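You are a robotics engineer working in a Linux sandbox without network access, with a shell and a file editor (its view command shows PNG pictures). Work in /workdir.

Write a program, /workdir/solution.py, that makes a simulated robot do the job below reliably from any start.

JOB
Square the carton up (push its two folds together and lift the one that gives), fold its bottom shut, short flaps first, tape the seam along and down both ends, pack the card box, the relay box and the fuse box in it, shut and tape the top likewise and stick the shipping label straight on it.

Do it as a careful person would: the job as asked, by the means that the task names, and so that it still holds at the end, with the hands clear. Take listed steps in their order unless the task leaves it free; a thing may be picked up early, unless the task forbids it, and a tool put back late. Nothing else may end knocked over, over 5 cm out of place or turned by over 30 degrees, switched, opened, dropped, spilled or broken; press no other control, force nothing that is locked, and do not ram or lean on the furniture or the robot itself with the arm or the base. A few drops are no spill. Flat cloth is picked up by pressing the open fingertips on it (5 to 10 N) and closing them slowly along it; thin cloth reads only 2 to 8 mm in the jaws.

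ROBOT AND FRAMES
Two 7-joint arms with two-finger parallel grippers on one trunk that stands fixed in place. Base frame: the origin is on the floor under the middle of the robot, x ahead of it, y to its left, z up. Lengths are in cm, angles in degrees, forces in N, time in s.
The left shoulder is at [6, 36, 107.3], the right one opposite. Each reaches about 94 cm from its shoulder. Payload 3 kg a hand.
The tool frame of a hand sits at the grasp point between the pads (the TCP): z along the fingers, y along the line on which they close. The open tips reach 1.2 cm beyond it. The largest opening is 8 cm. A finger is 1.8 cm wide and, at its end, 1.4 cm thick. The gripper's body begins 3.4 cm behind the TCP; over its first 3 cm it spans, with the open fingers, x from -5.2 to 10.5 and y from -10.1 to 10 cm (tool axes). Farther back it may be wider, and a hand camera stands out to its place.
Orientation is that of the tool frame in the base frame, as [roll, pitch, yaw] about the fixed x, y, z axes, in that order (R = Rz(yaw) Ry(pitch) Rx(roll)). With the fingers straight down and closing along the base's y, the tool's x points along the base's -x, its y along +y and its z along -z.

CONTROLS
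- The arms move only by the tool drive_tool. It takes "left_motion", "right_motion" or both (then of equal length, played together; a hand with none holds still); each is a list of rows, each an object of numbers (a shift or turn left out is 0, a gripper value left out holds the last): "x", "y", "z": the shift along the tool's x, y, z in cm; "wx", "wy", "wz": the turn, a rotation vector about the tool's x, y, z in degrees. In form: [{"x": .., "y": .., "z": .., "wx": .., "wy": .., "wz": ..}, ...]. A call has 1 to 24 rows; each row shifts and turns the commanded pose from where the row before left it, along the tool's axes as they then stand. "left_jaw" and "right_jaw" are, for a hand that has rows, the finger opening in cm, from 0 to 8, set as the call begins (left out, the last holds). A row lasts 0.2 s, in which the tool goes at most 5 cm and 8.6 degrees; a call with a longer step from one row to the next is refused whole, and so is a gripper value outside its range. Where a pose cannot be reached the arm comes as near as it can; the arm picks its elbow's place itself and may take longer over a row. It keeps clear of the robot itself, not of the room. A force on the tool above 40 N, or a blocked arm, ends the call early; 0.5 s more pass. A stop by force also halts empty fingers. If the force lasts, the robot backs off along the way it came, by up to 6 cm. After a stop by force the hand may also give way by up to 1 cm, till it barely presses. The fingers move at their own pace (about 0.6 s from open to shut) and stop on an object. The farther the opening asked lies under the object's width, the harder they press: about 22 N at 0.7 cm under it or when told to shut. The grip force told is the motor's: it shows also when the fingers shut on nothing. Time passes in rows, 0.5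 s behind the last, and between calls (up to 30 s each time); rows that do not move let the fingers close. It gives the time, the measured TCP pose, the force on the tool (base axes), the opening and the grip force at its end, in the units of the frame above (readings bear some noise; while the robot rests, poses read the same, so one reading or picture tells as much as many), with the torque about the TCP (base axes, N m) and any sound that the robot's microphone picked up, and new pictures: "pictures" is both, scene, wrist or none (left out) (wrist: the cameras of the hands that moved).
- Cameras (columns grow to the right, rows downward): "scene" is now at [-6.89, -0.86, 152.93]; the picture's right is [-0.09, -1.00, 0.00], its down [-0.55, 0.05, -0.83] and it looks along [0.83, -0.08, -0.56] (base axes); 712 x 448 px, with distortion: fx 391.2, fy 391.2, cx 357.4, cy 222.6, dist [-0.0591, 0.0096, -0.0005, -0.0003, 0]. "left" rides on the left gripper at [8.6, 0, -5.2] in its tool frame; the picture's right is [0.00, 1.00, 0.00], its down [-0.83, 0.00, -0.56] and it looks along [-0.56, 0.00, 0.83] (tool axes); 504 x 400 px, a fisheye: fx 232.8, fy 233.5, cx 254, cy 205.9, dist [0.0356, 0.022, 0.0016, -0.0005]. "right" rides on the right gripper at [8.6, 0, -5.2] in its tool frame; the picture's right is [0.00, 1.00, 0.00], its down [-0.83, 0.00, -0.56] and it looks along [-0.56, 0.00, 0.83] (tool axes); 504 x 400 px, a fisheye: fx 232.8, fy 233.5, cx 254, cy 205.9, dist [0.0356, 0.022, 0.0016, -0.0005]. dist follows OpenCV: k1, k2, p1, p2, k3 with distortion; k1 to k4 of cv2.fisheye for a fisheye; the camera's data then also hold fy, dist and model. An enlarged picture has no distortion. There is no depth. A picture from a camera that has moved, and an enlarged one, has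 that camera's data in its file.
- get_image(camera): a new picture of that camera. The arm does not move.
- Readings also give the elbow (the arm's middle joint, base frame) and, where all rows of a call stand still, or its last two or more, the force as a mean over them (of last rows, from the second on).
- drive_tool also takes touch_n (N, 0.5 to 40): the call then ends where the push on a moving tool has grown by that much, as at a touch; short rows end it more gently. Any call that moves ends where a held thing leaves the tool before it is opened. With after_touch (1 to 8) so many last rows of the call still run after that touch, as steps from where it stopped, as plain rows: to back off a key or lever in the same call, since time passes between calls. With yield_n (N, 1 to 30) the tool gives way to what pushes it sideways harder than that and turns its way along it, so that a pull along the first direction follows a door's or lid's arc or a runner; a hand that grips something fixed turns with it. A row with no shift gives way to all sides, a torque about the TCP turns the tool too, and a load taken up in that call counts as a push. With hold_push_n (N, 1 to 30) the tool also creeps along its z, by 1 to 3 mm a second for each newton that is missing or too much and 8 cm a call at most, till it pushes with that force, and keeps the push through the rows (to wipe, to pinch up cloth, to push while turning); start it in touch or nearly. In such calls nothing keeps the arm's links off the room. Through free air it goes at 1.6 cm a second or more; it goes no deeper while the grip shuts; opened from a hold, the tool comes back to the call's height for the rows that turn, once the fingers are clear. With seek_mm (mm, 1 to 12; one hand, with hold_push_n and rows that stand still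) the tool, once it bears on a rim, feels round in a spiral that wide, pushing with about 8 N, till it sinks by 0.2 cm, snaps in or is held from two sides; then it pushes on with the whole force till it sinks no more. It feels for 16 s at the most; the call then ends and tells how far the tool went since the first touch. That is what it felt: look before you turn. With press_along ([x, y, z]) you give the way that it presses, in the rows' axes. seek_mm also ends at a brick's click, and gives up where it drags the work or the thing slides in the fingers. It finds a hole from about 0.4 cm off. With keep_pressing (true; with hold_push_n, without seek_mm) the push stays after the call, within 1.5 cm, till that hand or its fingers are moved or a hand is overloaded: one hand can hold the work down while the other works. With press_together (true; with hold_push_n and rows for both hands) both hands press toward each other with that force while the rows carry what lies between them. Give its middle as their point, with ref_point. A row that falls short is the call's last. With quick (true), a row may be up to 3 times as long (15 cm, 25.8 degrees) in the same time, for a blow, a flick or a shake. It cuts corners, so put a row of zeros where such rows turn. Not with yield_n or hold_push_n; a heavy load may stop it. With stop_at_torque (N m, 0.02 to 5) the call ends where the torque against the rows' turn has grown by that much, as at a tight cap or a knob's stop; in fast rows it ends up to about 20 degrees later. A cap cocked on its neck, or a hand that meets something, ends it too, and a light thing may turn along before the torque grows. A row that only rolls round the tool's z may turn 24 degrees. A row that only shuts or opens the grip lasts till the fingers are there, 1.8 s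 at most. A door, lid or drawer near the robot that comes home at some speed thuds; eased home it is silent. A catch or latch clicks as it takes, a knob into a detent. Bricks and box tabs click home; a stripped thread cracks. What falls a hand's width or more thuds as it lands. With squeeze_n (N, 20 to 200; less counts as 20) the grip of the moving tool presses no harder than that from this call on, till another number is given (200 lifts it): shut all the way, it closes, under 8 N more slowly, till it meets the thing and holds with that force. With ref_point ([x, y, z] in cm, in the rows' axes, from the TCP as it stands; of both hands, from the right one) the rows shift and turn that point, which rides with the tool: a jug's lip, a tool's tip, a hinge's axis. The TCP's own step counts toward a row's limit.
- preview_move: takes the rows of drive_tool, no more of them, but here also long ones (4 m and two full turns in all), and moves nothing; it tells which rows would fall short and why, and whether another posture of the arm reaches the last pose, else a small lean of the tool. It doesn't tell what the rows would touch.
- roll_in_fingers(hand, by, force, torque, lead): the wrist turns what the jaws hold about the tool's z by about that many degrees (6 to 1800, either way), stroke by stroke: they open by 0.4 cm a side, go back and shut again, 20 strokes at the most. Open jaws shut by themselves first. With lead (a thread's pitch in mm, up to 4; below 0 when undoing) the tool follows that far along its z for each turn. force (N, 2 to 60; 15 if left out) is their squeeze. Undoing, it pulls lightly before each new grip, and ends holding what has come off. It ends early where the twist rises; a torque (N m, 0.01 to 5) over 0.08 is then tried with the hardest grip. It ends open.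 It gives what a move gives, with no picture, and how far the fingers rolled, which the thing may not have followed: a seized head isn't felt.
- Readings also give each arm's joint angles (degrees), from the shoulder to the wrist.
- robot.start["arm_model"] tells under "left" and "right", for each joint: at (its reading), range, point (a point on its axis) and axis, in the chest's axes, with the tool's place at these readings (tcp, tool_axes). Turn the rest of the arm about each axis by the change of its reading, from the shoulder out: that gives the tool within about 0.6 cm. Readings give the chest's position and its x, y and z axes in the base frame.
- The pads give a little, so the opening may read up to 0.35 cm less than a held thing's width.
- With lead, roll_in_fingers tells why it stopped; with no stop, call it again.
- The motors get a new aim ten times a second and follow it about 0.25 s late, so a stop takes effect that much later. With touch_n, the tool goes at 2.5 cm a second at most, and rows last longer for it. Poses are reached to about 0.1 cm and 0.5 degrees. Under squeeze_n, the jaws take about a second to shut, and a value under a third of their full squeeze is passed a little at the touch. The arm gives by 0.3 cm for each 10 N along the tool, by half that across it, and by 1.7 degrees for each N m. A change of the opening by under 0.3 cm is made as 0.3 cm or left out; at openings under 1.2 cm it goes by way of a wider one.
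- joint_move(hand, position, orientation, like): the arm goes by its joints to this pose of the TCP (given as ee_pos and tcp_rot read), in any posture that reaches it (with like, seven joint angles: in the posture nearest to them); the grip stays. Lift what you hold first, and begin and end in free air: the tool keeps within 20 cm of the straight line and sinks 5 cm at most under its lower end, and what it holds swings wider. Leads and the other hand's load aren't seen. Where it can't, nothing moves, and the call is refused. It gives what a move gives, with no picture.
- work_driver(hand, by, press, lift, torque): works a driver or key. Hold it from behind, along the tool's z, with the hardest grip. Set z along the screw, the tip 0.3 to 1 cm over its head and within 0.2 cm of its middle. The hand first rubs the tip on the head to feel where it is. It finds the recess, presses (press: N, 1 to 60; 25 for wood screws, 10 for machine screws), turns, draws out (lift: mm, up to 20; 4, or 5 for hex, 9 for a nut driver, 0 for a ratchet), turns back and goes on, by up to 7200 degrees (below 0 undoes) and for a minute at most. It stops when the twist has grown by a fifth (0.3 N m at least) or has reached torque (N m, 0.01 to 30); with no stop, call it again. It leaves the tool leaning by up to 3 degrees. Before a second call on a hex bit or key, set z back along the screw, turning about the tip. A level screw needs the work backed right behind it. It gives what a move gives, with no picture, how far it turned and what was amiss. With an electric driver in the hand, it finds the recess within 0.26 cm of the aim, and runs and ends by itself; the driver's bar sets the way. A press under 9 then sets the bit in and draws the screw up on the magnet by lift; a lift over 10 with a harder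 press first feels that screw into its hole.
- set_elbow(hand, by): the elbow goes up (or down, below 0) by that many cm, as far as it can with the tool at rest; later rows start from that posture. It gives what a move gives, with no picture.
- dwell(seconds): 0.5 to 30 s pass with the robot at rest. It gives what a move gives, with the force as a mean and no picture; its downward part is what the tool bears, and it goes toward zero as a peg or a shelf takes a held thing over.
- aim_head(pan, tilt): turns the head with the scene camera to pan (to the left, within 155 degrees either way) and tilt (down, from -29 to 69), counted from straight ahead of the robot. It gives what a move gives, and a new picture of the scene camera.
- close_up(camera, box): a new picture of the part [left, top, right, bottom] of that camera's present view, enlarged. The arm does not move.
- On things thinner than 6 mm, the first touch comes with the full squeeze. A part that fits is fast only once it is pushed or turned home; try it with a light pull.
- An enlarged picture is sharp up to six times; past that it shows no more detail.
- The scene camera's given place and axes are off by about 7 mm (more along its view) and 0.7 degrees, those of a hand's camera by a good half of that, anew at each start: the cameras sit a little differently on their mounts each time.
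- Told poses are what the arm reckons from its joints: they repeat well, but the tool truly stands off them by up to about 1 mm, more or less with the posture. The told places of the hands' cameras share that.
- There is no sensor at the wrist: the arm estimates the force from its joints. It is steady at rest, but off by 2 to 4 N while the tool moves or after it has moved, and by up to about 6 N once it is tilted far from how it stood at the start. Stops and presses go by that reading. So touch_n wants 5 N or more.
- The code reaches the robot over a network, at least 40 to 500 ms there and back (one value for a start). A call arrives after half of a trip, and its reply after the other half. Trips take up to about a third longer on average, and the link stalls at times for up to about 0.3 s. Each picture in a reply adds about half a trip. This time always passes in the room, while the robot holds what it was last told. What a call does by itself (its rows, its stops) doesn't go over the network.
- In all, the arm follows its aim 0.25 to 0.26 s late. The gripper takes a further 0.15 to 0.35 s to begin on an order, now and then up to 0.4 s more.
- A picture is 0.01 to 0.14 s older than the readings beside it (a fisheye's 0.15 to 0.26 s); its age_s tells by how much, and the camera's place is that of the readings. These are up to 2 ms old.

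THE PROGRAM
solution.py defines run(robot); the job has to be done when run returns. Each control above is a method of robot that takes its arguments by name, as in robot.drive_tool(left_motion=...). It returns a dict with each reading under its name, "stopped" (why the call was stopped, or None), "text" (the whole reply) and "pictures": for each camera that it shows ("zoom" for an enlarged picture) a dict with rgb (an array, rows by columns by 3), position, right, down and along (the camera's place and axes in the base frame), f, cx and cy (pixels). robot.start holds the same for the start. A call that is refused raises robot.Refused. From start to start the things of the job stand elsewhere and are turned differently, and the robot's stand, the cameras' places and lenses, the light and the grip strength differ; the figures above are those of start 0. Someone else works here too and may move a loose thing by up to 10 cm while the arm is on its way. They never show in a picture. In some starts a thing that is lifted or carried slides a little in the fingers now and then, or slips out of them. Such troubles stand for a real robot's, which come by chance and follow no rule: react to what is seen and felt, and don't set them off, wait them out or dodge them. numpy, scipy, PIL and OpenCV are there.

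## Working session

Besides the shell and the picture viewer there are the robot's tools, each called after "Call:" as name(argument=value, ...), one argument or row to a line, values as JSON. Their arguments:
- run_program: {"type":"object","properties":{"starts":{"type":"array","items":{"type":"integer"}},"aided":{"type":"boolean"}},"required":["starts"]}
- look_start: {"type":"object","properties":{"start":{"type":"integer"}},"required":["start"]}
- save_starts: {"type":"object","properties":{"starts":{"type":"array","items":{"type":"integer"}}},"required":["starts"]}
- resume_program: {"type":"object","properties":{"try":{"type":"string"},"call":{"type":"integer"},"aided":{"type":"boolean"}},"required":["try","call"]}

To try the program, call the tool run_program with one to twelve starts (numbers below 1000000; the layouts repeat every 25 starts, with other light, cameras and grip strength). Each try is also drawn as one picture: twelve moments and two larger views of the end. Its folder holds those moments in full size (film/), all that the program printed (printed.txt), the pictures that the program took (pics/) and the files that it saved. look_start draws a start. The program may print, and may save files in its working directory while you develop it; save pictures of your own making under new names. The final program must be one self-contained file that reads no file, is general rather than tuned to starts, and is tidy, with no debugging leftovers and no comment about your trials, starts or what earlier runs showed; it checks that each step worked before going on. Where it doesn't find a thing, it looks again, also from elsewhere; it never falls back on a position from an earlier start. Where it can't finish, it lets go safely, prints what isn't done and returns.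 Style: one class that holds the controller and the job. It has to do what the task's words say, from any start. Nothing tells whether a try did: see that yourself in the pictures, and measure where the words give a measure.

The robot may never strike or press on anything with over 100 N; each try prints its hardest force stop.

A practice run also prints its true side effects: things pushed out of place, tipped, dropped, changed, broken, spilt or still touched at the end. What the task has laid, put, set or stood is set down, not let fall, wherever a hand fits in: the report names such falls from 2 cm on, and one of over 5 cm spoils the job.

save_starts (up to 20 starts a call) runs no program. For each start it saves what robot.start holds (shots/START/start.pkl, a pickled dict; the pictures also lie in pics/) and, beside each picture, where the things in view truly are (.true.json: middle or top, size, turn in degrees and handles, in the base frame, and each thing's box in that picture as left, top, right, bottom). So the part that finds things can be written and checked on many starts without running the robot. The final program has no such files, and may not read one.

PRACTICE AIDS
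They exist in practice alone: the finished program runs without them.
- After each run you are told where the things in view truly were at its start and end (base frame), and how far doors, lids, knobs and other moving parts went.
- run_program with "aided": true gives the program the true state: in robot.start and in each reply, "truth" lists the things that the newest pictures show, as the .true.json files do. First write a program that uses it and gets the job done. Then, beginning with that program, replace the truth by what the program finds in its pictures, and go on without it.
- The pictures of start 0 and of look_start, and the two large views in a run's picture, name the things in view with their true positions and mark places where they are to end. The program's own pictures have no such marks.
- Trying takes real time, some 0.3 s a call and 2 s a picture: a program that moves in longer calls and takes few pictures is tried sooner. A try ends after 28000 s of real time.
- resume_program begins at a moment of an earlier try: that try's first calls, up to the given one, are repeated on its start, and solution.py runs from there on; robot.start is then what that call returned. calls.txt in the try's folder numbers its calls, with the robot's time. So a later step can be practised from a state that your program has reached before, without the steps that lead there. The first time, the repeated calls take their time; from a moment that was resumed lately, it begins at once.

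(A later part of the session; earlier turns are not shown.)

Call:
run_program(
  starts=[100,101,102,103,104,105,106,107,108,109,110,111],
)

```text
start 100: the program ran to its end; ended at 1209 s after 617 calls; force stops 0; side effects: none; picture: runs/123_start100/film.png
truly, at the start (base frame, cm): card box middle [64.8, 27.6, 75.8], turned 29.0 degrees; carton inside top [72.0, -17.5, 82.8], turned -99.0 degrees; relay box middle [69.8, 1.3, 75.4], turned -180.0 degrees; fuse box middle [68.4, 10.9, 75.6], turned 76.0 degrees; shipping label middle [84.0, 4.9, 81.5], turned -79.0 degrees; carton back bottom flap middle [64.4, -33.5, 75.2], turned to 0.0 degrees (shut 90.0, open 0.0); carton front bottom flap middle [67.1, -16.7, 74.2], turned to 0.0 degrees (shut 90.0, open 0.0); carton left bottom flap middle [68.1, -13.3, 74.9], turned to 0.0 degrees (shut 90.0, open 0.0); carton right bottom flap middle [64.2, -37.0, 74.5], turned to -0.0 degrees (shut 90.0, open 0.0); carton back wall middle [73.6, -35.0, 75.2], turned to 178.0 degrees (shut 90.0, open 0.0); carton left wall middle [77.0, -14.8, 74.9], turned to 2.0 degrees (shut 90.0, open 0.0); carton back top flap middle [82.9, -36.5, 75.2], turned to 0.0 degrees (shut 90.0, open 0.0); carton left top flap middle [85.8, -16.2, 74.9], turned to 0.0 degrees (shut 90.0, open 0.0); carton front top flap middle [85.7, -19.8, 74.2], turned to 0.0 degrees (shut 90.0, open 0.0)
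truly, at the end (base frame, cm): carton middle [69.9, -11.7, 79.2], turned -9.0 degrees; carton inside top [68.5, -20.2, 74.8], turned -9.0 degrees; shipping label middle [68.8, -15.9, 84.5], turned -101.0 degrees
truly, parts that move: carton back bottom flap turns from 90 (shut) to 0 (open) degrees: 0 at the start, -0.2 to 90.2 on the way, 90 at the end; carton front bottom flap turns from 90 (shut) to 0 (open) degrees: 0 at the start, 0 to 90.3 on the way, 90 at the end; carton left bottom flap turns from 90 (shut) to 0 (open) degrees: 0 at the start, 0 to 166.6 on the way, 89.7 at the end; carton right bottom flap turns from 90 (shut) to 0 (open) degrees: -0 at the start, -0.1 to 167.6 on the way, 89.7 at the end; carton back wall turns from 90 (shut) to 0 (open) degrees: 178 at the start, 45.7 to 178 on the way, 88.6 at the end; carton left wall turns from 90 (shut) to 0 (open) degrees: 2 at the start, 2 to 134.3 on the way, 91.4 at the end; carton back top flap turns from 90 (shut) to 0 (open) degrees: 0 at the start, -90.7 to 90.3 on the way, 90 at the end; carton left top flap turns from 90 (shut) to 0 (open) degrees: 0 at the start, 0 to 129.1 on the way, 89.9 at the end
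Trouble: stopped in row 15 (right hand): the held thing left the tool; the commanded pose is now the measured one
The job is done.

start 101: the program ran to its end; ended at 937 s after 510 calls; force stops 0; side effects: none; picture: runs/123_start101/film.png
truly, at the start (base frame, cm): carton middle [73.8, -23.5, 74.2], turned -90.0 degrees; card box middle [71.0, -4.4, 75.8], turned -173.0 degrees; carton inside top [69.3, -23.5, 82.8], turned -90.0 degrees; relay box middle [79.2, 15.0, 75.4], turned -67.0 degrees; fuse box middle [68.6, 14.2, 75.6], turned 149.0 degrees; shipping label middle [86.8, 1.0, 81.5], turned -90.0 degrees; carton back bottom flap middle [64.4, -40.5, 75.2], turned to 0.0 degrees (shut 90.0, open 0.0); carton front bottom flap middle [64.4, -23.5, 74.2], turned to 0.0 degrees (shut 90.0, open 0.0); carton left bottom flap middle [64.8, -20.0, 74.9], turned to 0.0 degrees (shut 90.0, open 0.0); carton back wall middle [73.8, -40.5, 75.2], turned to 178.0 degrees (shut 90.0, open 0.0); carton left wall middle [73.8, -20.0, 74.9], turned to 2.0 degrees (shut 90.0, open 0.0); label feeder middle [89.4, 1.0, 77.7], turned -90.0 degrees; carton back top flap middle [83.2, -40.5, 75.2], turned to 0.0 degrees (shut 90.0, open 0.0); carton front top flap middle [83.2, -23.5, 74.2], turned to 0.0 degrees (shut 90.0, open 0.0); carton left top flap middle [82.8, -20.0, 74.9], turned to 0.0 degrees (shut 90.0, open 0.0)
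truly, at the end (base frame, cm): carton middle [69.5, -11.6, 79.2], turned -8.0 degrees; shipping label middle [69.1, -16.0, 84.5], turned -100.0 degrees
truly, parts that move: carton back bottom flap turns from 90 (shut) to 0 (open) degrees: 0 at the start, -0.2 to 90.3 on the way, 90 at the end; carton front bottom flap turns from 90 (shut) to 0 (open) degrees: 0 at the start, 0 to 90.3 on the way, 90 at the end; carton left bottom flap turns from 90 (shut) to 0 (open) degrees: 0 at the start, 0 to 165.6 on the way, 89.7 at the end; carton back wall turns from 90 (shut) to 0 (open) degrees: 178 at the start, 46.6 to 178 on the way, 89.3 at the end; carton left wall turns from 90 (shut) to 0 (open) degrees: 2 at the start, 2 to 133.4 on the way, 90.7 at the end; carton back top flap turns from 90 (shut) to 0 (open) degrees: 0 at the start, -90.7 to 90.3 on the way, 89.9 at the end; carton front top flap turns from 90 (shut) to 0 (open) degrees: 0 at the start, -90.8 to 90.3 on the way, 90.2 at the end; carton left top flap turns from 90 (shut) to 0 (open) degrees: 0 at the start, -0.2 to 127.3 on the way, 89.9 at the end
The job is done.

start 102: the program ran to its end; ended at 1163 s after 533 calls; force stops 0; side effects: none; picture: runs/123_start102/film.png
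truly, at the start (base frame, cm): card box middle [67.1, 0.8, 75.8], turned 3.0 degrees; carton inside top [70.9, -17.1, 82.8], turned -106.0 degrees; relay box middle [67.3, 8.5, 75.4], turned -4.0 degrees; fuse box middle [72.5, 20.1, 75.6], turned -163.0 degrees; shipping label middle [86.3, 7.1, 81.5], turned -77.0 degrees; carton back bottom flap middle [61.4, -32.0, 75.2], turned to 0.0 degrees (shut 90.0, open 0.0); carton right bottom flap middle [60.8, -35.5, 74.5], turned to -0.0 degrees (shut 90.0, open 0.0); carton back wall middle [70.4, -34.6, 75.2], turned to 178.0 degrees (shut 90.0, open 0.0); carton front bottom flap middle [66.2, -15.7, 74.2], turned to 0.0 degrees (shut 90.0, open 0.0); carton back top flap middle [79.4, -37.3, 75.2], turned to 0.0 degrees (shut 90.0, open 0.0); carton left bottom flap middle [67.5, -12.4, 74.9], turned to 0.0 degrees (shut 90.0, open 0.0); carton left wall middle [76.2, -15.0, 74.9], turned to 2.0 degrees (shut 90.0, open 0.0); red tape gun middle [73.9, -59.3, 76.9], turned 9.0 degrees; label feeder middle [88.9, 7.7, 77.7], turned -77.0 degrees; carton front top flap middle [84.2, -21.0, 74.2], turned to 0.0 degrees (shut 90.0, open 0.0); carton left top flap middle [84.8, -17.5, 74.9], turned to 0.0 degrees (shut 90.0, open 0.0)
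truly, at the end (base frame, cm): carton middle [69.3, -11.6, 79.2], turned -7.0 degrees; shipping label middle [69.0, -16.0, 84.5], turned -98.0 degrees
truly, parts that move: carton back bottom flap turns from 90 (shut) to 0 (open) degrees: 0 at the start, -0.3 to 90.3 on the way, 90 at the end; carton right bottom flap turns from 90 (shut) to 0 (open) degrees: -0 at the start, -0 to 167.6 on the way, 89.7 at the end; carton back wall turns from 90 (shut) to 0 (open) degrees: 178 at the start, 46.8 to 178 on the way, 89 at the end; carton front bottom flap turns from 90 (shut) to 0 (open) degrees: 0 at the start, 0 to 90.3 on the way, 90 at the end; carton back top flap turns from 90 (shut) to 0 (open) degrees: 0 at the start, -90.3 to 90.3 on the way, 89.9 at the end; carton left bottom flap turns from 90 (shut) to 0 (open) degrees: 0 at the start, 0 to 166.1 on the way, 89.7 at the end; carton left wall turns from 90 (shut) to 0 (open) degrees: 2 at the start, 2 to 133.2 on the way, 91 at the end; carton front top flap turns from 90 (shut) to 0 (open) degrees: 0 at the start, -91.3 to 90.3 on the way, 90.1 at the end
The job is done.

start 103: the program ran to its end; ended at 1296 s after 726 calls; force stops 0; side effects: none; picture: runs/123_start103/film.png
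truly, at the start (base frame, cm): carton middle [73.8, -18.5, 74.2], turned -90.0 degrees; card box middle [68.3, 0.0, 75.8], turned 4.0 degrees; carton inside top [69.3, -18.5, 82.8], turned -90.0 degrees; relay box middle [67.3, 8.5, 75.4], turned -4.0 degrees; fuse box middle [59.5, 19.2, 75.6], turned 5.0 degrees; shipping label middle [86.8, 6.0, 81.5], turned -90.0 degrees; carton back bottom flap middle [64.4, -35.5, 75.2], turned to 0.0 degrees (shut 90.0, open 0.0); carton front bottom flap middle [64.4, -18.5, 74.2], turned to 0.0 degrees (shut 90.0, open 0.0); carton left bottom flap middle [64.8, -15.0, 74.9], turned to 0.0 degrees (shut 90.0, open 0.0); carton right bottom flap middle [64.8, -39.0, 74.5], turned to -0.0 degrees (shut 90.0, open 0.0); label feeder middle [89.4, 6.0, 77.7], turned -90.0 degrees; carton back wall middle [73.8, -35.5, 75.2], turned to 178.0 degrees (shut 90.0, open 0.0); carton left wall middle [73.8, -15.0, 74.9], turned to 2.0 degrees (shut 90.0, open 0.0)
truly, at the end (base frame, cm): carton middle [68.6, -11.4, 79.2], turned -6.0 degrees; carton inside top [67.7, -20.1, 74.8], turned -6.0 degrees; shipping label middle [68.7, -15.9, 84.5], turned -97.0 degrees
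truly, parts that move: carton back bottom flap turns from 90 (shut) to 0 (open) degrees: 0 at the start, -0.1 to 90.3 on the way, 90 at the end; carton front bottom flap turns from 90 (shut) to 0 (open) degrees: 0 at the start, 0 to 90.3 on the way, 90 at the end; carton left bottom flap turns from 90 (shut) to 0 (open) degrees: 0 at the start, 0 to 164.5 on the way, 89.7 at the end; carton right bottom flap turns from 90 (shut) to 0 (open) degrees: -0 at the start, -0 to 170.8 on the way, 89.7 at the end; carton back wall turns from 90 (shut) to 0 (open) degrees: 178 at the start, 46.2 to 178 on the way, 91.6 at the end; carton left wall turns from 90 (shut) to 0 (open) degrees: 2 at the start, 2 to 133.8 on the way, 88.4 at the end; carton back top flap turns from 90 (shut) to 0 (open) degrees: 0 at the start, -91.5 to 90.2 on the way, 90 at the end; carton front top flap turns from 90 (shut) to 0 (open) degrees: 0 at the start, -91 to 90.3 on the way, 90.2 at the end
Trouble: stopped in row 18 (right hand): the held thing left the tool; the commanded pose is now the measured one
Trouble: stopped in row 14 (right hand): the held thing left the tool; the commanded pose is now the measured one
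Trouble: stopped in row 9 (right hand): the held thing left the tool; the commanded pose is now the measured one
Trouble: stopped in row 11 (right hand): the held thing left the tool; the commanded pose is now the measured one
Trouble: stopped in row 13 (right hand): the held thing left the tool; the commanded pose is now the measured one
Trouble: the gun is not in the hand
The job is done.

start 104: the program ran to its end; ended at 1122 s after 567 calls; force stops 0; side effects: none; picture: runs/123_start104/film.png
truly, at the start (base frame, cm): carton middle [69.7, -19.7, 74.2], turned -75.0 degrees; card box middle [68.2, -1.7, 75.8], turned -2.0 degrees; carton inside top [65.4, -20.9, 82.8], turned -75.0 degrees; relay box middle [70.2, 13.7, 75.4], turned -9.0 degrees; fuse box middle [69.3, 24.4, 75.6], turned -81.0 degrees; shipping label middle [89.8, 4.4, 81.5], turned -118.0 degrees; carton left bottom flap middle [60.1, -18.7, 74.9], turned to 0.0 degrees (shut 90.0, open 0.0); carton front bottom flap middle [60.7, -22.2, 74.2], turned to 0.0 degrees (shut 90.0, open 0.0); carton left wall middle [68.8, -16.3, 74.9], turned to 2.0 degrees (shut 90.0, open 0.0); carton back bottom flap middle [65.2, -38.6, 75.2], turned to 0.0 degrees (shut 90.0, open 0.0); carton back wall middle [74.2, -36.1, 75.2], turned to 178.0 degrees (shut 90.0, open 0.0); carton left top flap middle [77.4, -14.0, 74.9], turned to 0.0 degrees (shut 90.0, open 0.0); carton front top flap middle [78.7, -17.2, 74.2], turned to 0.0 degrees (shut 90.0, open 0.0); label feeder middle [92.1, 3.2, 77.7], turned -118.0 degrees; carton back top flap middle [83.3, -33.6, 75.2], turned to 0.0 degrees (shut 90.0, open 0.0)
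truly, at the end (base frame, cm): carton middle [68.6, -11.0, 79.2], turned -6.0 degrees; carton inside top [67.7, -19.6, 74.8], turned -6.0 degrees; shipping label middle [67.9, -15.3, 84.5], turned -97.0 degrees
truly, parts that move: carton left bottom flap turns from 90 (shut) to 0 (open) degrees: 0 at the start, 0 to 164.2 on the way, 89.7 at the end; carton front bottom flap turns from 90 (shut) to 0 (open) degrees: 0 at the start, 0 to 90.3 on the way, 90 at the end; carton left wall turns from 90 (shut) to 0 (open) degrees: 2 at the start, 2 to 133.6 on the way, 88 at the end; carton back bottom flap turns from 90 (shut) to 0 (open) degrees: 0 at the start, 0 to 90.3 on the way, 90 at the end; carton back wall turns from 90 (shut) to 0 (open) degrees: 178 at the start, 46.4 to 178 on the way, 92 at the end; carton left top flap turns from 90 (shut) to 0 (open) degrees: 0 at the start, 0 to 126 on the way, 89.9 at the end; carton front top flap turns from 90 (shut) to 0 (open) degrees: 0 at the start, -90.5 to 90.3 on the way, 90.2 at the end; carton back top flap turns from 90 (shut) to 0 (open) degrees: 0 at the start, -91.7 to 90.3 on the way, 89.9 at the end
Trouble: stopped in row 8 (right hand): the held thing left the tool; the commanded pose is now the measured one
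The job is done.

start 105: the program ran to its end; ended at 912 s after 524 calls; force stops 0; side effects: none; picture: runs/123_start105/film.png
truly, at the start (base frame, cm): carton middle [72.4, -13.6, 74.2], turned -107.0 degrees; card box middle [66.8, 21.0, 75.8], turned -10.0 degrees; carton inside top [68.2, -12.3, 82.8], turned -107.0 degrees; relay box middle [70.1, 12.0, 75.4], turned 1.0 degrees; fuse box middle [92.4, 18.1, 75.6], turned -4.0 degrees; shipping label middle [89.2, 6.0, 81.5], turned -98.0 degrees; carton back bottom flap middle [58.5, -27.2, 75.2], turned to 0.0 degrees (shut 90.0, open 0.0); carton right bottom flap middle [57.9, -30.6, 74.5], turned to -0.0 degrees (shut 90.0, open 0.0); carton back wall middle [67.5, -29.9, 75.2], turned to 178.0 degrees (shut 90.0, open 0.0); carton front bottom flap middle [63.4, -10.9, 74.2], turned to 0.0 degrees (shut 90.0, open 0.0); carton left bottom flap middle [64.8, -7.7, 74.9], turned to 0.0 degrees (shut 90.0, open 0.0); carton left wall middle [73.4, -10.3, 74.9], turned to 2.0 degrees (shut 90.0, open 0.0); carton back top flap middle [76.5, -32.6, 75.2], turned to 0.0 degrees (shut 90.0, open 0.0); carton front top flap middle [81.4, -16.4, 74.2], turned to 0.0 degrees (shut 90.0, open 0.0); carton left top flap middle [82.0, -12.9, 74.9], turned to 0.0 degrees (shut 90.0, open 0.0)
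truly, at the end (base frame, cm): carton middle [69.3, -11.0, 79.2], turned -6.0 degrees; carton inside top [68.4, -19.6, 74.8], turned -6.0 degrees; shipping label middle [69.3, -15.4, 84.5], turned -97.0 degrees
truly, parts that move: carton back bottom flap turns from 90 (shut) to 0 (open) degrees: 0 at the start, -0.1 to 90.3 on the way, 90 at the end; carton right bottom flap turns from 90 (shut) to 0 (open) degrees: -0 at the start, -0 to 163.3 on the way, 89.7 at the end; carton back wall turns from 90 (shut) to 0 (open) degrees: 178 at the start, 47.4 to 178 on the way, 91.3 at the end; carton front bottom flap turns from 90 (shut) to 0 (open) degrees: 0 at the start, 0 to 90.3 on the way, 90 at the end; carton left bottom flap turns from 90 (shut) to 0 (open) degrees: 0 at the start, 0 to 172 on the way, 89.7 at the end; carton left wall turns from 90 (shut) to 0 (open) degrees: 2 at the start, 2 to 132.6 on the way, 88.7 at the end; carton back top flap turns from 90 (shut) to 0 (open) degrees: 0 at the start, -90.6 to 90.3 on the way, 90 at the end; carton front top flap turns from 90 (shut) to 0 (open) degrees: 0 at the start, -91.6 to 90.3 on the way, 90.2 at the end
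The job is done.

start 106: the program ran to its end; ended at 1032 s after 555 calls; force stops 0; side effects: none; picture: runs/123_start106/film.png
truly, at the start (base frame, cm): carton middle [66.1, -23.3, 74.2], turned -87.0 degrees; card box middle [70.3, -0.7, 75.8], turned 2.0 degrees; carton inside top [61.6, -23.5, 82.8], turned -87.0 degrees; relay box middle [67.5, 24.6, 75.4], turned -122.0 degrees; fuse box middle [62.8, 9.2, 75.6], turned -171.0 degrees; shipping label middle [88.3, 2.1, 81.5], turned -55.0 degrees; carton front bottom flap middle [56.7, -23.8, 74.2], turned to 0.0 degrees (shut 90.0, open 0.0); carton left bottom flap middle [56.9, -20.3, 74.9], turned to 0.0 degrees (shut 90.0, open 0.0); carton back bottom flap middle [57.7, -40.7, 75.2], turned to 0.0 degrees (shut 90.0, open 0.0); carton left wall middle [65.9, -19.8, 74.9], turned to 2.0 degrees (shut 90.0, open 0.0); carton back wall middle [67.0, -40.2, 75.2], turned to 178.0 degrees (shut 90.0, open 0.0); carton left top flap middle [74.9, -19.3, 74.9], turned to 0.0 degrees (shut 90.0, open 0.0); carton front top flap middle [75.5, -22.7, 74.2], turned to 0.0 degrees (shut 90.0, open 0.0); carton back top flap middle [76.4, -39.7, 75.2], turned to 0.0 degrees (shut 90.0, open 0.0)
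truly, at the end (base frame, cm): carton middle [69.3, -11.7, 79.2], turned -8.0 degrees; shipping label middle [69.0, -16.0, 84.5], turned -97.0 degrees
truly, parts that move: carton front bottom flap turns from 90 (shut) to 0 (open) degrees: 0 at the start, 0 to 90.3 on the way, 90 at the end; carton left bottom flap turns from 90 (shut) to 0 (open) degrees: 0 at the start, 0 to 165.4 on the way, 89.7 at the end; carton back bottom flap turns from 90 (shut) to 0 (open) degrees: 0 at the start, -0.1 to 90.3 on the way, 90 at the end; carton left wall turns from 90 (shut) to 0 (open) degrees: 2 at the start, 2 to 133.9 on the way, 88 at the end; carton back wall turns from 90 (shut) to 0 (open) degrees: 178 at the start, 46.1 to 178 on the way, 92 at the end; carton left top flap turns from 90 (shut) to 0 (open) degrees: 0 at the start, -1.4 to 124.1 on the way, 89.9 at the end; carton front top flap turns from 90 (shut) to 0 (open) degrees: 0 at the start, -91.4 to 90.3 on the way, 90.2 at the end; carton back top flap turns from 90 (shut) to 0 (open) degrees: 0 at the start, -91.2 to 90.2 on the way, 90 at the end
The job is done.

start 107: the program ran to its end; ended at 895 s after 499 calls; force stops 0; side effects: none; picture: runs/123_start107/film.png
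truly, at the start (base frame, cm): carton middle [72.5, -16.7, 74.2], turned -73.0 degrees; card box middle [65.2, 4.4, 75.8], turned 12.0 degrees; carton inside top [68.2, -18.0, 82.8], turned -73.0 degrees; relay box middle [74.1, 13.3, 75.4], turned 2.0 degrees; fuse box middle [74.3, 27.4, 75.6], turned 69.0 degrees; shipping label middle [85.8, 13.7, 81.5], turned -101.0 degrees; carton left bottom flap middle [62.8, -16.0, 74.9], turned to 0.0 degrees (shut 90.0, open 0.0); carton front bottom flap middle [63.5, -19.4, 74.2], turned to 0.0 degrees (shut 90.0, open 0.0); carton left wall middle [71.5, -13.4, 74.9], turned to 2.0 degrees (shut 90.0, open 0.0); carton back bottom flap middle [68.4, -35.7, 75.2], turned to 0.0 degrees (shut 90.0, open 0.0); label feeder middle [88.3, 13.2, 77.7], turned -101.0 degrees; carton back wall middle [77.4, -33.0, 75.2], turned to 178.0 degrees (shut 90.0, open 0.0); carton left top flap middle [80.1, -10.8, 74.9], turned to 0.0 degrees (shut 90.0, open 0.0); carton front top flap middle [81.5, -14.0, 74.2], turned to 0.0 degrees (shut 90.0, open 0.0); carton back top flap middle [86.4, -30.3, 75.2], turned to 0.0 degrees (shut 90.0, open 0.0)
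truly, at the end (base frame, cm): carton middle [68.6, -10.7, 79.2], turned -3.0 degrees; shipping label middle [68.9, -15.1, 84.5], turned -94.0 degrees
truly, parts that move: carton left bottom flap turns from 90 (shut) to 0 (open) degrees: 0 at the start, 0 to 165.5 on the way, 89.7 at the end; carton front bottom flap turns from 90 (shut) to 0 (open) degrees: 0 at the start, -0.1 to 90.3 on the way, 90 at the end; carton left wall turns from 90 (shut) to 0 (open) degrees: 2 at the start, 2 to 131.9 on the way, 87.9 at the end; carton back bottom flap turns from 90 (shut) to 0 (open) degrees: 0 at the start, -0.3 to 90.2 on the way, 90 at the end; carton back wall turns from 90 (shut) to 0 (open) degrees: 178 at the start, 48.1 to 178 on the way, 92.1 at the end; carton left top flap turns from 90 (shut) to 0 (open) degrees: 0 at the start, -0.3 to 126.9 on the way, 89.9 at the end; carton front top flap turns from 90 (shut) to 0 (open) degrees: 0 at the start, -90.9 to 90.3 on the way, 90.2 at the end; carton back top flap turns from 90 (shut) to 0 (open) degrees: 0 at the start, -91.1 to 90.3 on the way, 90 at the end
The job is done.

start 108: the program ran to its end; ended at 708 s after 453 calls; force stops 0; side effects: none; picture: runs/123_start108/film.png
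truly, at the start (base frame, cm): carton middle [73.1, -32.5, 74.2], turned -78.0 degrees; card box middle [66.6, 8.6, 75.8], turned -179.0 degrees; carton inside top [68.7, -33.5, 82.8], turned -78.0 degrees; relay box middle [62.1, -2.2, 75.4], turned 4.0 degrees; fuse box middle [81.5, 12.0, 75.6], turned 134.0 degrees; shipping label middle [86.8, -3.4, 81.5], turned -98.0 degrees; carton left bottom flap middle [63.5, -31.0, 74.9], turned to 0.0 degrees (shut 90.0, open 0.0); carton front bottom flap middle [63.9, -34.5, 74.2], turned to 0.0 degrees (shut 90.0, open 0.0)
truly, at the end (base frame, cm): carton middle [69.2, -6.8, 87.6], turned 170.0 degrees; card box middle [67.0, 25.1, 75.8], turned -179.0 degrees; carton inside top [67.7, -15.3, 92.1], turned 170.0 degrees; relay box middle [81.8, 22.1, 75.4], turned 0.0 degrees; fuse box middle [81.5, 12.0, 75.6], turned 134.0 degrees; shipping label middle [86.8, -3.4, 81.5], turned -98.0 degrees
truly, parts that move: carton left bottom flap turns from 90 (shut) to 0 (open) degrees: 0 at the start, -0.3 to 166.1 on the way, 87.7 at the end; carton front bottom flap turns from 90 (shut) to 0 (open) degrees: 0 at the start, 0 to 90 on the way, 50.6 at the end; carton back bottom flap turns from 90 (shut) to 0 (open) degrees: 0 at the start, 0 to 90.3 on the way, 50.2 at the end; carton left wall turns from 90 (shut) to 0 (open) degrees: 2 at the start, 2 to 133.7 on the way, 89.5 at the end; carton back wall turns from 90 (shut) to 0 (open) degrees: 178 at the start, 46.2 to 178 on the way, 90.5 at the end; carton left top flap turns from 90 (shut) to 0 (open) degrees: 0 at the start, -0.1 to 0 on the way, -0.1 at the end; carton front top flap turns from 90 (shut) to 0 (open) degrees: 0 at the start, 0 to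 3 on the way, 1.5 at the end; carton back top flap turns from 90 (shut) to 0 (open) degrees: 0 at the start, -0.9 to 0.8 on the way, 0.7 at the end
Trouble: stopped in row 12 (right hand): the held thing left the tool; the commanded pose is now the measured one
Trouble: stopped in row 7 (right hand): the held thing left the tool; the commanded pose is now the measured one
Trouble: the gun cannot be laid out again
Trouble: the gun cannot be laid out again
Trouble: the gun cannot be laid out again
Trouble: the gun cannot be laid out again
Trouble: the gun cannot be laid out again
Trouble: the gun cannot be laid out again
Trouble: the gun cannot be laid out again
Trouble: the gun cannot be laid out again
Trouble: the gun cannot be laid out again
Trouble: the gun cannot be laid out again
Not done: tape the bottom, turn the carton upright, open its top, pack the boxes, fold the short top flaps, fold the long top flaps, tape the top, lay the label on, press it down, put the gun in its place

start 109: the program ran to its end; ended at 1064 s after 579 calls; force stops 0; side effects: none; picture: runs/123_start109/film.png
truly, at the start (base frame, cm): carton middle [73.8, -28.5, 74.2], turned -90.0 degrees; card box middle [77.2, -8.1, 75.8], turned 93.0 degrees; carton inside top [69.3, -28.5, 82.8], turned -90.0 degrees; relay box middle [82.1, 9.9, 75.4], turned -93.0 degrees; fuse box middle [64.1, 5.9, 75.6], turned -100.0 degrees; shipping label middle [86.8, -4.0, 81.5], turned -90.0 degrees; carton back bottom flap middle [64.4, -45.5, 75.2], turned to 0.0 degrees (shut 90.0, open 0.0); carton right bottom flap middle [64.8, -49.0, 74.5], turned to -0.0 degrees (shut 90.0, open 0.0); carton front bottom flap middle [64.4, -28.5, 74.2], turned to 0.0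 degrees (shut 90.0, open 0.0); carton left bottom flap middle [64.8, -25.0, 74.9], turned to 0.0 degrees (shut 90.0, open 0.0); carton back wall middle [73.8, -45.5, 75.2], turned to 178.0 degrees (shut 90.0, open 0.0); carton left wall middle [73.8, -25.0, 74.9], turned to 2.0 degrees (shut 90.0, open 0.0); carton back top flap middle [83.2, -45.5, 75.2], turned to 0.0 degrees (shut 90.0, open 0.0); carton front top flap middle [83.2, -28.5, 74.2], turned to 0.0 degrees (shut 90.0, open 0.0); carton left top flap middle [82.8, -25.0, 74.9], turned to 0.0 degrees (shut 90.0, open 0.0)
truly, at the end (base frame, cm): carton middle [69.0, -11.5, 79.2], turned -8.0 degrees; shipping label middle [68.5, -15.8, 84.5], turned -98.0 degrees
truly, parts that move: carton back bottom flap turns from 90 (shut) to 0 (open) degrees: 0 at the start, -0.2 to 90.3 on the way, 90 at the end; carton right bottom flap turns from 90 (shut) to 0 (open) degrees: -0 at the start, -0 to 168 on the way, 89.7 at the end; carton front bottom flap turns from 90 (shut) to 0 (open) degrees: 0 at the start, 0 to 90.3 on the way, 90 at the end; carton left bottom flap turns from 90 (shut) to 0 (open) degrees: 0 at the start, 0 to 166.7 on the way, 89.7 at the end; carton back wall turns from 90 (shut) to 0 (open) degrees: 178 at the start, 46.1 to 178 on the way, 91.9 at the end; carton left wall turns from 90 (shut) to 0 (open) degrees: 2 at the start, 2 to 133.9 on the way, 88.1 at the end; carton back top flap turns from 90 (shut) to 0 (open) degrees: 0 at the start, -91.1 to 90.3 on the way, 90 at the end; carton front top flap turns from 90 (shut) to 0 (open) degrees: 0 at the start, -90.1 to 90.3 on the way, 90.2 at the end
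Trouble: stopped in row 9 (right hand): the held thing left the tool; the commanded pose is now the measured one
The job is done.

start 110: the program ran to its end; ended at 879 s after 504 calls; force stops 0; side effects: none; picture: runs/123_start110/film.png
truly, at the start (base frame, cm): carton middle [73.8, -13.5, 74.2], turned -90.0 degrees; card box middle [68.3, 5.0, 75.8], turned 4.0 degrees; carton inside top [69.3, -13.5, 82.8], turned -90.0 degrees; relay box middle [65.6, 23.7, 75.4], turned 89.0 degrees; fuse box middle [79.4, 20.5, 75.6], turned 2.0 degrees; shipping label middle [86.8, 11.0, 81.5], turned -90.0 degrees; carton back bottom flap middle [64.4, -30.5, 75.2], turned to 0.0 degrees (shut 90.0, open 0.0); carton right bottom flap middle [64.8, -34.0, 74.5], turned to -0.0 degrees (shut 90.0, open 0.0); carton back wall middle [73.8, -30.5, 75.2], turned to 178.0 degrees (shut 90.0, open 0.0); carton front bottom flap middle [64.4, -13.5, 74.2], turned to 0.0 degrees (shut 90.0, open 0.0); carton left bottom flap middle [64.8, -10.0, 74.9], turned to 0.0 degrees (shut 90.0, open 0.0); carton left wall middle [73.8, -10.0, 74.9], turned to 2.0 degrees (shut 90.0, open 0.0); carton back top flap middle [83.2, -30.5, 75.2], turned to 0.0 degrees (shut 90.0, open 0.0); carton front top flap middle [83.2, -13.5, 74.2], turned to 0.0 degrees (shut 90.0, open 0.0); carton left top flap middle [82.8, -10.0, 74.9], turned to 0.0 degrees (shut 90.0, open 0.0); label feeder middle [89.4, 11.0, 77.7], turned -90.0 degrees
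truly, at the end (base frame, cm): carton middle [69.4, -11.6, 79.2], turned -7.0 degrees; carton inside top [68.3, -20.2, 74.8], turned -7.0 degrees; shipping label middle [68.6, -16.0, 84.5], turned -99.0 degrees
truly, parts that move: carton back bottom flap turns from 90 (shut) to 0 (open) degrees: 0 at the start, -0.2 to 90.3 on the way, 90 at the end; carton right bottom flap turns from 90 (shut) to 0 (open) degrees: -0 at the start, -0 to 170.5 on the way, 89.7 at the end; carton back wall turns from 90 (shut) to 0 (open) degrees: 178 at the start, 46.7 to 178 on the way, 91.2 at the end; carton front bottom flap turns from 90 (shut) to 0 (open) degrees: 0 at the start, 0 to 90.3 on the way, 90 at the end; carton left bottom flap turns from 90 (shut) to 0 (open) degrees: 0 at the start, 0 to 163.9 on the way, 89.7 at the end; carton left wall turns from 90 (shut) to 0 (open) degrees: 2 at the start, 2 to 133.3 on the way, 88.8 at the end; carton back top flap turns from 90 (shut) to 0 (open) degrees: 0 at the start, -90.3 to 90.3 on the way, 90 at the end; carton front top flap turns from 90 (shut) to 0 (open) degrees: 0 at the start, -90.9 to 90.3 on the way, 90.2 at the end
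The job is done.

start 111: the program ran to its end; ended at 593 s after 378 calls; force stops 0; side effects: none; picture: runs/123_start111/film.png
truly, at the start (base frame, cm): carton middle [66.0, -20.0, 74.2], turned -87.0 degrees; card box middle [71.7, 1.0, 75.8], turned 16.0 degrees; carton inside top [61.5, -20.2, 82.8], turned -87.0 degrees; relay box middle [68.7, 9.6, 75.4], turned 0.0 degrees; fuse box middle [68.4, 19.4, 75.6], turned -36.0 degrees; shipping label middle [89.3, 9.4, 81.5], turned -70.0 degrees; carton back bottom flap middle [57.4, -37.4, 75.2], turned to 0.0 degrees (shut 90.0, open 0.0); carton back wall middle [66.8, -36.9, 75.2], turned to 178.0 degrees (shut 90.0, open 0.0); carton right bottom flap middle [58.0, -40.8, 74.5], turned to -0.0 degrees (shut 90.0, open 0.0); carton back top flap middle [76.1, -36.5, 75.2], turned to 0.0 degrees (shut 90.0, open 0.0); carton front bottom flap middle [56.6, -20.4, 74.2], turned to 0.0 degrees (shut 90.0, open 0.0); carton left bottom flap middle [56.8, -16.9, 74.9], turned to 0.0 degrees (shut 90.0, open 0.0); carton left wall middle [65.8, -16.4, 74.9], turned to 2.0 degrees (shut 90.0, open 0.0); label feeder middle [91.7, 10.3, 77.7], turned -70.0 degrees; carton front top flap middle [75.4, -19.5, 74.2], turned to 0.0 degrees (shut 90.0, open 0.0); carton left top flap middle [74.8, -16.0, 74.9], turned to 0.0 degrees (shut 90.0, open 0.0)
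truly, at the end (base frame, cm): carton middle [69.3, -3.0, 87.6], turned 171.0 degrees; card box middle [69.7, 29.6, 75.8], turned 0.0 degrees; carton inside top [68.0, -11.6, 92.1], turned 171.0 degrees; relay box middle [74.2, 8.6, 75.4], turned 0.0 degrees; fuse box middle [74.6, 19.1, 75.6], turned 0.0 degrees; shipping label middle [89.3, 9.4, 81.5], turned -70.0 degrees
truly, parts that move: carton back bottom flap turns from 90 (shut) to 0 (open) degrees: 0 at the start, -0.3 to 90.3 on the way, 50.8 at the end; carton back wall turns from 90 (shut) to 0 (open) degrees: 178 at the start, 46 to 178 on the way, 90.1 at the end; carton right bottom flap turns from 90 (shut) to 0 (open) degrees: -0 at the start, -0 to 170.3 on the way, 88.3 at the end; carton back top flap turns from 90 (shut) to 0 (open) degrees: 0 at the start, -1.7 to 0.6 on the way, 0.5 at the end; carton front bottom flap turns from 90 (shut) to 0 (open) degrees: 0 at the start, 0 to 89.9 on the way, 51.1 at the end; carton left bottom flap turns from 90 (shut) to 0 (open) degrees: 0 at the start, 0 to 165.2 on the way, 87.4 at the end; carton left wall turns from 90 (shut) to 0 (open) degrees: 2 at the start, 2 to 134 on the way, 89.9 at the end; carton front top flap turns from 90 (shut) to 0 (open) degrees: 0 at the start, 0 to 3.1 on the way, 1.6 at the end
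Trouble: stopped in row 7 (right hand): the held thing left the tool; the commanded pose is now the measured one
Trouble: the gun cannot be laid out again
Trouble: the gun cannot be laid out again
Trouble: the gun cannot be laid out again
Trouble: the gun cannot be laid out again
Trouble: the gun cannot be laid out again
Trouble: the gun cannot be laid out again
Trouble: the gun cannot be laid out again
Trouble: the gun cannot be laid out again
Trouble: the gun cannot be laid out again
Trouble: the gun cannot be laid out again
Not done: tape the bottom, turn the carton upright, open its top, pack the boxes, fold the short top flaps, fold the long top flaps, tape the top, lay the label on, press it down, put the gun in its place
```

```bash
cd /workdir && ls runs | tail -15 && cat src/h_gun.py
```

```text
120_start4
121_start4
122_start4
123_start100
123_start101
123_start102
123_start103
123_start104
123_start105
123_start106
123_start107
123_start108
123_start109
123_start110
123_start111

    # ------------------------------------------------------------ handling the gun

    def close_on_gun(self, grasp, slack=0.5):
        """Goes the last bit to a grasp and closes the hand on a part that is at most slack wider than the handle."""
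        if not (self.move({RIGHT: [grasp]}, step=1, touch=10) and self.clasp(RIGHT, 'gun', 2.2, slack=slack)):
            self.grip(RIGHT, min(6 + slack, 8))
            raise RuntimeError('the gun is not in the hand')

    def leave_gun(self):
        self.release(RIGHT, 3)
        self.move({RIGHT: [backed(self.aim[RIGHT], 11)]}, step=2, loose=True)

    def grip_gun(self, grasp):
        gun = self.approach('gun', {RIGHT: (grasp[0] + (-4, 0, 11), grasp[1])}, 5)
        self.move({RIGHT: [raised(grasp, 4)]}, gun, step=2)
        self.close_on_gun(within(gun, grasp))

    def slide_gun(self, goal):
        self.grip_gun(on_handle(-10))
        self.move({RIGHT: [on_handle(-10)]}, goal, step=0.7, turn=3)
        self.things['gun'] = goal
        self.leave_gun()

    def slide_gun_home(self):
        self.find('gun')
        if (abs(self.things['gun'] - self.gun_home) > (1.5, 1.5, 10)).any():
            self.slide_gun(self.gun_home)
            self.find('gun')

    def fit_gun(self, views, place, axes, roll):
        """Fits the gun to the views, from a guess that is first rolled about its length. Returns its share too."""
        def shapes(trial):
            return list(zip(gun_parts(place + trial[:3], turned(axes, trial[3:])), ('red', 'orange')))

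        hub, axes = place + axes @ ROLL, turned(axes, roll * unit(ROLL - HANDLE))
        place = hub - axes @ ROLL
        for reaches in ((2, 1.2), (1.2, 0.6, 0.3)):
            hidden = np.vstack([self.bulk('gun'), gun_parts(place, axes)[3]])
            fit, share = refine(views, self.mounts, shapes, np.zeros(6), (1, 1, 1, 20, 8, 8), reaches, hidden)
            place, axes = place + fit[:3], turned(axes, fit[3:])
        return place, axes, share

    def spot_gun(self):
        """The place and axes of the gun, however it lies."""
        low, high = vec(self.front - 3, -88, TABLE), vec(100, -10, TABLE + 26)
        self.find('carton')
        views = [self.zoom(list(itertools.product(*zip(low, high))))]
        for spots, wider, enough in zip(GUN_LOOKOUTS, (0, 24), (0.72, 0.55)):
            views += [self.look_from(RIGHT, spot) for spot in spots]
            guess = guess_gun(views, self.mounts, low, high + (0, wider, 0))
            fits = [self.fit_gun(views, *guess, roll) for roll in (0, 35, -35)]
            place, axes, share = max(fits, key=lambda fit: fit[2])
            if share > enough:
                return place, axes
        raise RuntimeError('the gun is not to be seen')

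    def beyond_carton(self, place):
        return place[1] > self.things['carton'][1]

    def plan_gun_grasp(self, place, axes, part):
        """The numbers of the handiest grasp of a part of the gun as it lies, or None.

        A gun that has to be lifted is taken near its middle, or it would swing down.
        """
        gun = np.vstack(gun_parts(place, axes))
        others = np.vstack([self.bulk('gun'), [cuboid((80, -30, TABLE - 2), (40, 70, 2))]])
        for option in gun_grasp_options(axes, part):
            if self.beyond_carton(place) and abs(option[0][0]) > 5:
                continue
            way = [backed(gun_grasp(place, axes, *option), by) for by in (0, 3, 6, 10)]
            if way[0][1][2, 2] < -0.55 and all(reachable(RIGHT, pose, 1.02) for pose in way):
                hand = np.vstack([hand_parts(pose, GUN_OPENINGS[part]) for pose in way])
                if min(gap(hand, others) - 0.3, gap(hand, gun) - 0.05, gap(forearm_parts(RIGHT, way[0]), others)) > 0:
                    return option
        return None

    def grasp_gun(self, grasp, opening):
        self.reach(RIGHT, backed(grasp, 10), opening)
        self.close_on_gun(grasp, opening - 3.5)

    def drag_gun(self, place, axes, part, option):
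        """Drags the gun to the rack, or lifts it there if the carton is in between.

        Held squarely by the handle, it is also turned toward the robot, and tipped off its edge toward its plate.
        """
        def on_rack(gun, up):
            z = TABLE - skeleton(np.vstack(gun_parts(0 * UP, gun)))[:, 2].min()
            return gun_grasp(vec(*self.rack[:2], z + up), gun, *option[:-1])

        grasp, (*_, flip, side, lean), turns = gun_grasp(place, axes, *option), option, [axes]
        self.missed.add(part)
        self.grasp_gun(grasp, GUN_OPENINGS[part])
        self.missed.clear()
        if part == 'handle' and not lean:
            yaw = wrap(math.degrees(math.atan2(axes[1, 0], axes[0, 0])) + flip - 50) + 50 - flip
            resting = ry(-math.degrees(math.asin(axes[2, 0])) * abs(sin(side))) @ rx(-side)
            turns += [rz(turn) @ resting for turn in np.linspace(yaw, self.rack[2], 6)]
            turns += [rz(self.rack[2]) @ rx(tip * sin(side)) @ resting for tip in (20, 40)]
        height = self.rim + 13 - TABLE if self.beyond_carton(place) else 1.5
        self.move({RIGHT: [raised(grasp, height)] + [on_rack(turn, height) for turn in turns]}, step=1.5, turn=5)
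        self.move({RIGHT: [on_rack(turns[-1], 0)]}, step=0.7, touch=10)
        self.leave_gun()

    def flip_gun(self, place, axes):
        """Lifts the upturned gun by the handle's end till it hangs, turns it round and lays it down."""
        self.grasp_gun(gun_grasp(place, axes, vec(-13.3, HANDLE[1], 0), 0.7, 0, 0, 0, 180), 8)
        self.grip(RIGHT, 0, 25)
        self.move({RIGHT: [(vec(2, 0, TABLE + 31), rz(yaw) @ DOWN) for yaw in (0, 90, 180)]}, self.rack, 2, 6)
        arc = [(vec(15 - 29 * sin(a), 0, TABLE + 29 * cos(a)), ry(a / 2 - 45) @ rz(180) @ DOWN)
               for a in range(0, 85, 12)]
        self.move({RIGHT: arc}, self.rack, 1.5, 5)
        self.leave_gun()

    def retrieve_gun(self):
        """Lays the fallen gun out again, one move at a time. If the hand has no room, the carton is moved aside."""
        for _ in range(8):
            place, axes = self.spot_gun()
            clear = axes[0, 0] > 0.8 and place[0] > self.front + 10 and place[1] < -53
            if clear and axes[2, 2] > 0.97:
                self.things['gun'] = vec(*place[:2], math.degrees(math.asin(axes[1, 0])))
                return
            plans = ((part, self.plan_gun_grasp(place, axes, part))
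                     for part in sorted(GUN_OPENINGS, key=self.missed.__contains__))
            plan = next((plan for plan in plans if plan[1]), None)
            aside = [goal for goal in (moved(self.things['carton'], 0, y) for y in (9, 7, 5, 3))
                     if goal[1] < self.bench[1] + 11 and gap(self.carton(goal), self.bulk('carton', 'gun')) > 0.3]
            if clear and axes[2, 2] < -0.9:
                self.flip_gun(place, axes)
            elif aside and (not plan or plan[0] in self.missed):
                self.slide_carton(aside[0], from_above=True)
            elif plan:
                self.drag_gun(place, axes, *plan)
            else:
                break
        raise RuntimeError('the gun cannot be laid out again')
```

```bash
cd /workdir && for s in 108 111; do echo == $s; ls runs/123_start$s | head -20; cat runs/123_start$s/printed.txt; tail -40 runs/123_start$s/calls.txt | cut -c1-200; done
```

```text
== 108
calls.txt
film
film.png
pics
printed.txt
solution.py
Trouble: stopped in row 12 (right hand): the held thing left the tool; the commanded pose is now the measured one
Trouble: stopped in row 7 (right hand): the held thing left the tool; the commanded pose is now the measured one
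Trouble: the gun cannot be laid out again
Trouble: the gun cannot be laid out again
Trouble: the gun cannot be laid out again
Trouble: the gun cannot be laid out again
Trouble: the gun cannot be laid out again
Trouble: the gun cannot be laid out again
Trouble: the gun cannot be laid out again
Trouble: the gun cannot be laid out again
Trouble: the gun cannot be laid out again
Trouble: the gun cannot be laid out again
Not done: tape the bottom, turn the carton upright, open its top, pack the boxes, fold the short top flaps, fold the long top flaps, tape the top, lay the label on, press it down, put the gun in its place
414 647.3 s joint_move
415 648.3 s dwell
416 648.4 s get_image
417 651.2 s joint_move
418 652.3 s dwell
419 652.3 s get_image
420 654.8 s joint_move
421 655.8 s dwell
422 655.9 s get_image
423 661.1 s drive_tool
424 662.1 s joint_move
425 666.2 s joint_move
426 666.2 s close_up
427 666.4 s close_up
428 668.6 s joint_move
429 669.6 s dwell
430 669.7 s get_image
431 673.3 s joint_move
432 674.4 s dwell
433 674.4 s get_image
434 676.9 s joint_move
435 677.9 s dwell
436 677.9 s get_image
437 683.0 s drive_tool
438 684.0 s joint_move
439 688.1 s joint_move
440 688.2 s close_up
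441 688.4 s close_up
442 689.8 s joint_move
443 690.9 s dwell
444 690.9 s get_image
445 693.8 s joint_move
446 694.8 s dwell
447 694.9 s get_image
448 697.3 s joint_move
449 698.4 s dwell
450 698.4 s get_image
451 703.4 s drive_tool
452 704.4 s joint_move
453 708.4 s joint_move
== 111
calls.txt
film
film.png
pics
printed.txt
solution.py
Trouble: stopped in row 7 (right hand): the held thing left the tool; the commanded pose is now the measured one
Trouble: the gun cannot be laid out again
Trouble: the gun cannot be laid out again
Trouble: the gun cannot be laid out again
Trouble: the gun cannot be laid out again
Trouble: the gun cannot be laid out again
Trouble: the gun cannot be laid out again
Trouble: the gun cannot be laid out again
Trouble: the gun cannot be laid out again
Trouble: the gun cannot be laid out again
Trouble: the gun cannot be laid out again
Not done: tape the bottom, turn the carton upright, open its top, pack the boxes, fold the short top flaps, fold the long top flaps, tape the top, lay the label on, press it down, put the gun in its place
339 532.5 s joint_move
340 533.5 s dwell
341 533.6 s get_image
342 537.2 s joint_move
343 538.3 s dwell
344 538.3 s get_image
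345 540.8 s joint_move
346 541.8 s dwell
347 541.9 s get_image
348 546.5 s drive_tool
349 547.5 s joint_move
350 551.6 s joint_move
351 551.6 s close_up
352 551.8 s close_up
353 553.3 s joint_move
354 554.3 s dwell
355 554.4 s get_image
356 557.2 s joint_move
357 558.3 s dwell
358 558.4 s get_image
359 560.8 s joint_move
360 561.9 s dwell
361 561.9 s get_image
362 566.6 s drive_tool
363 567.7 s joint_move
364 571.8 s joint_move
365 571.8 s close_up
366 572.0 s close_up
367 574.2 s joint_move
368 575.3 s dwell
369 575.3 s get_image
370 578.9 s joint_move
371 580.0 s dwell
372 580.1 s get_image
373 582.5 s joint_move
374 583.6 s dwell
375 583.6 s get_image
376 588.4 s drive_tool
377 589.3 s joint_move
378 593.4 s joint_move
```

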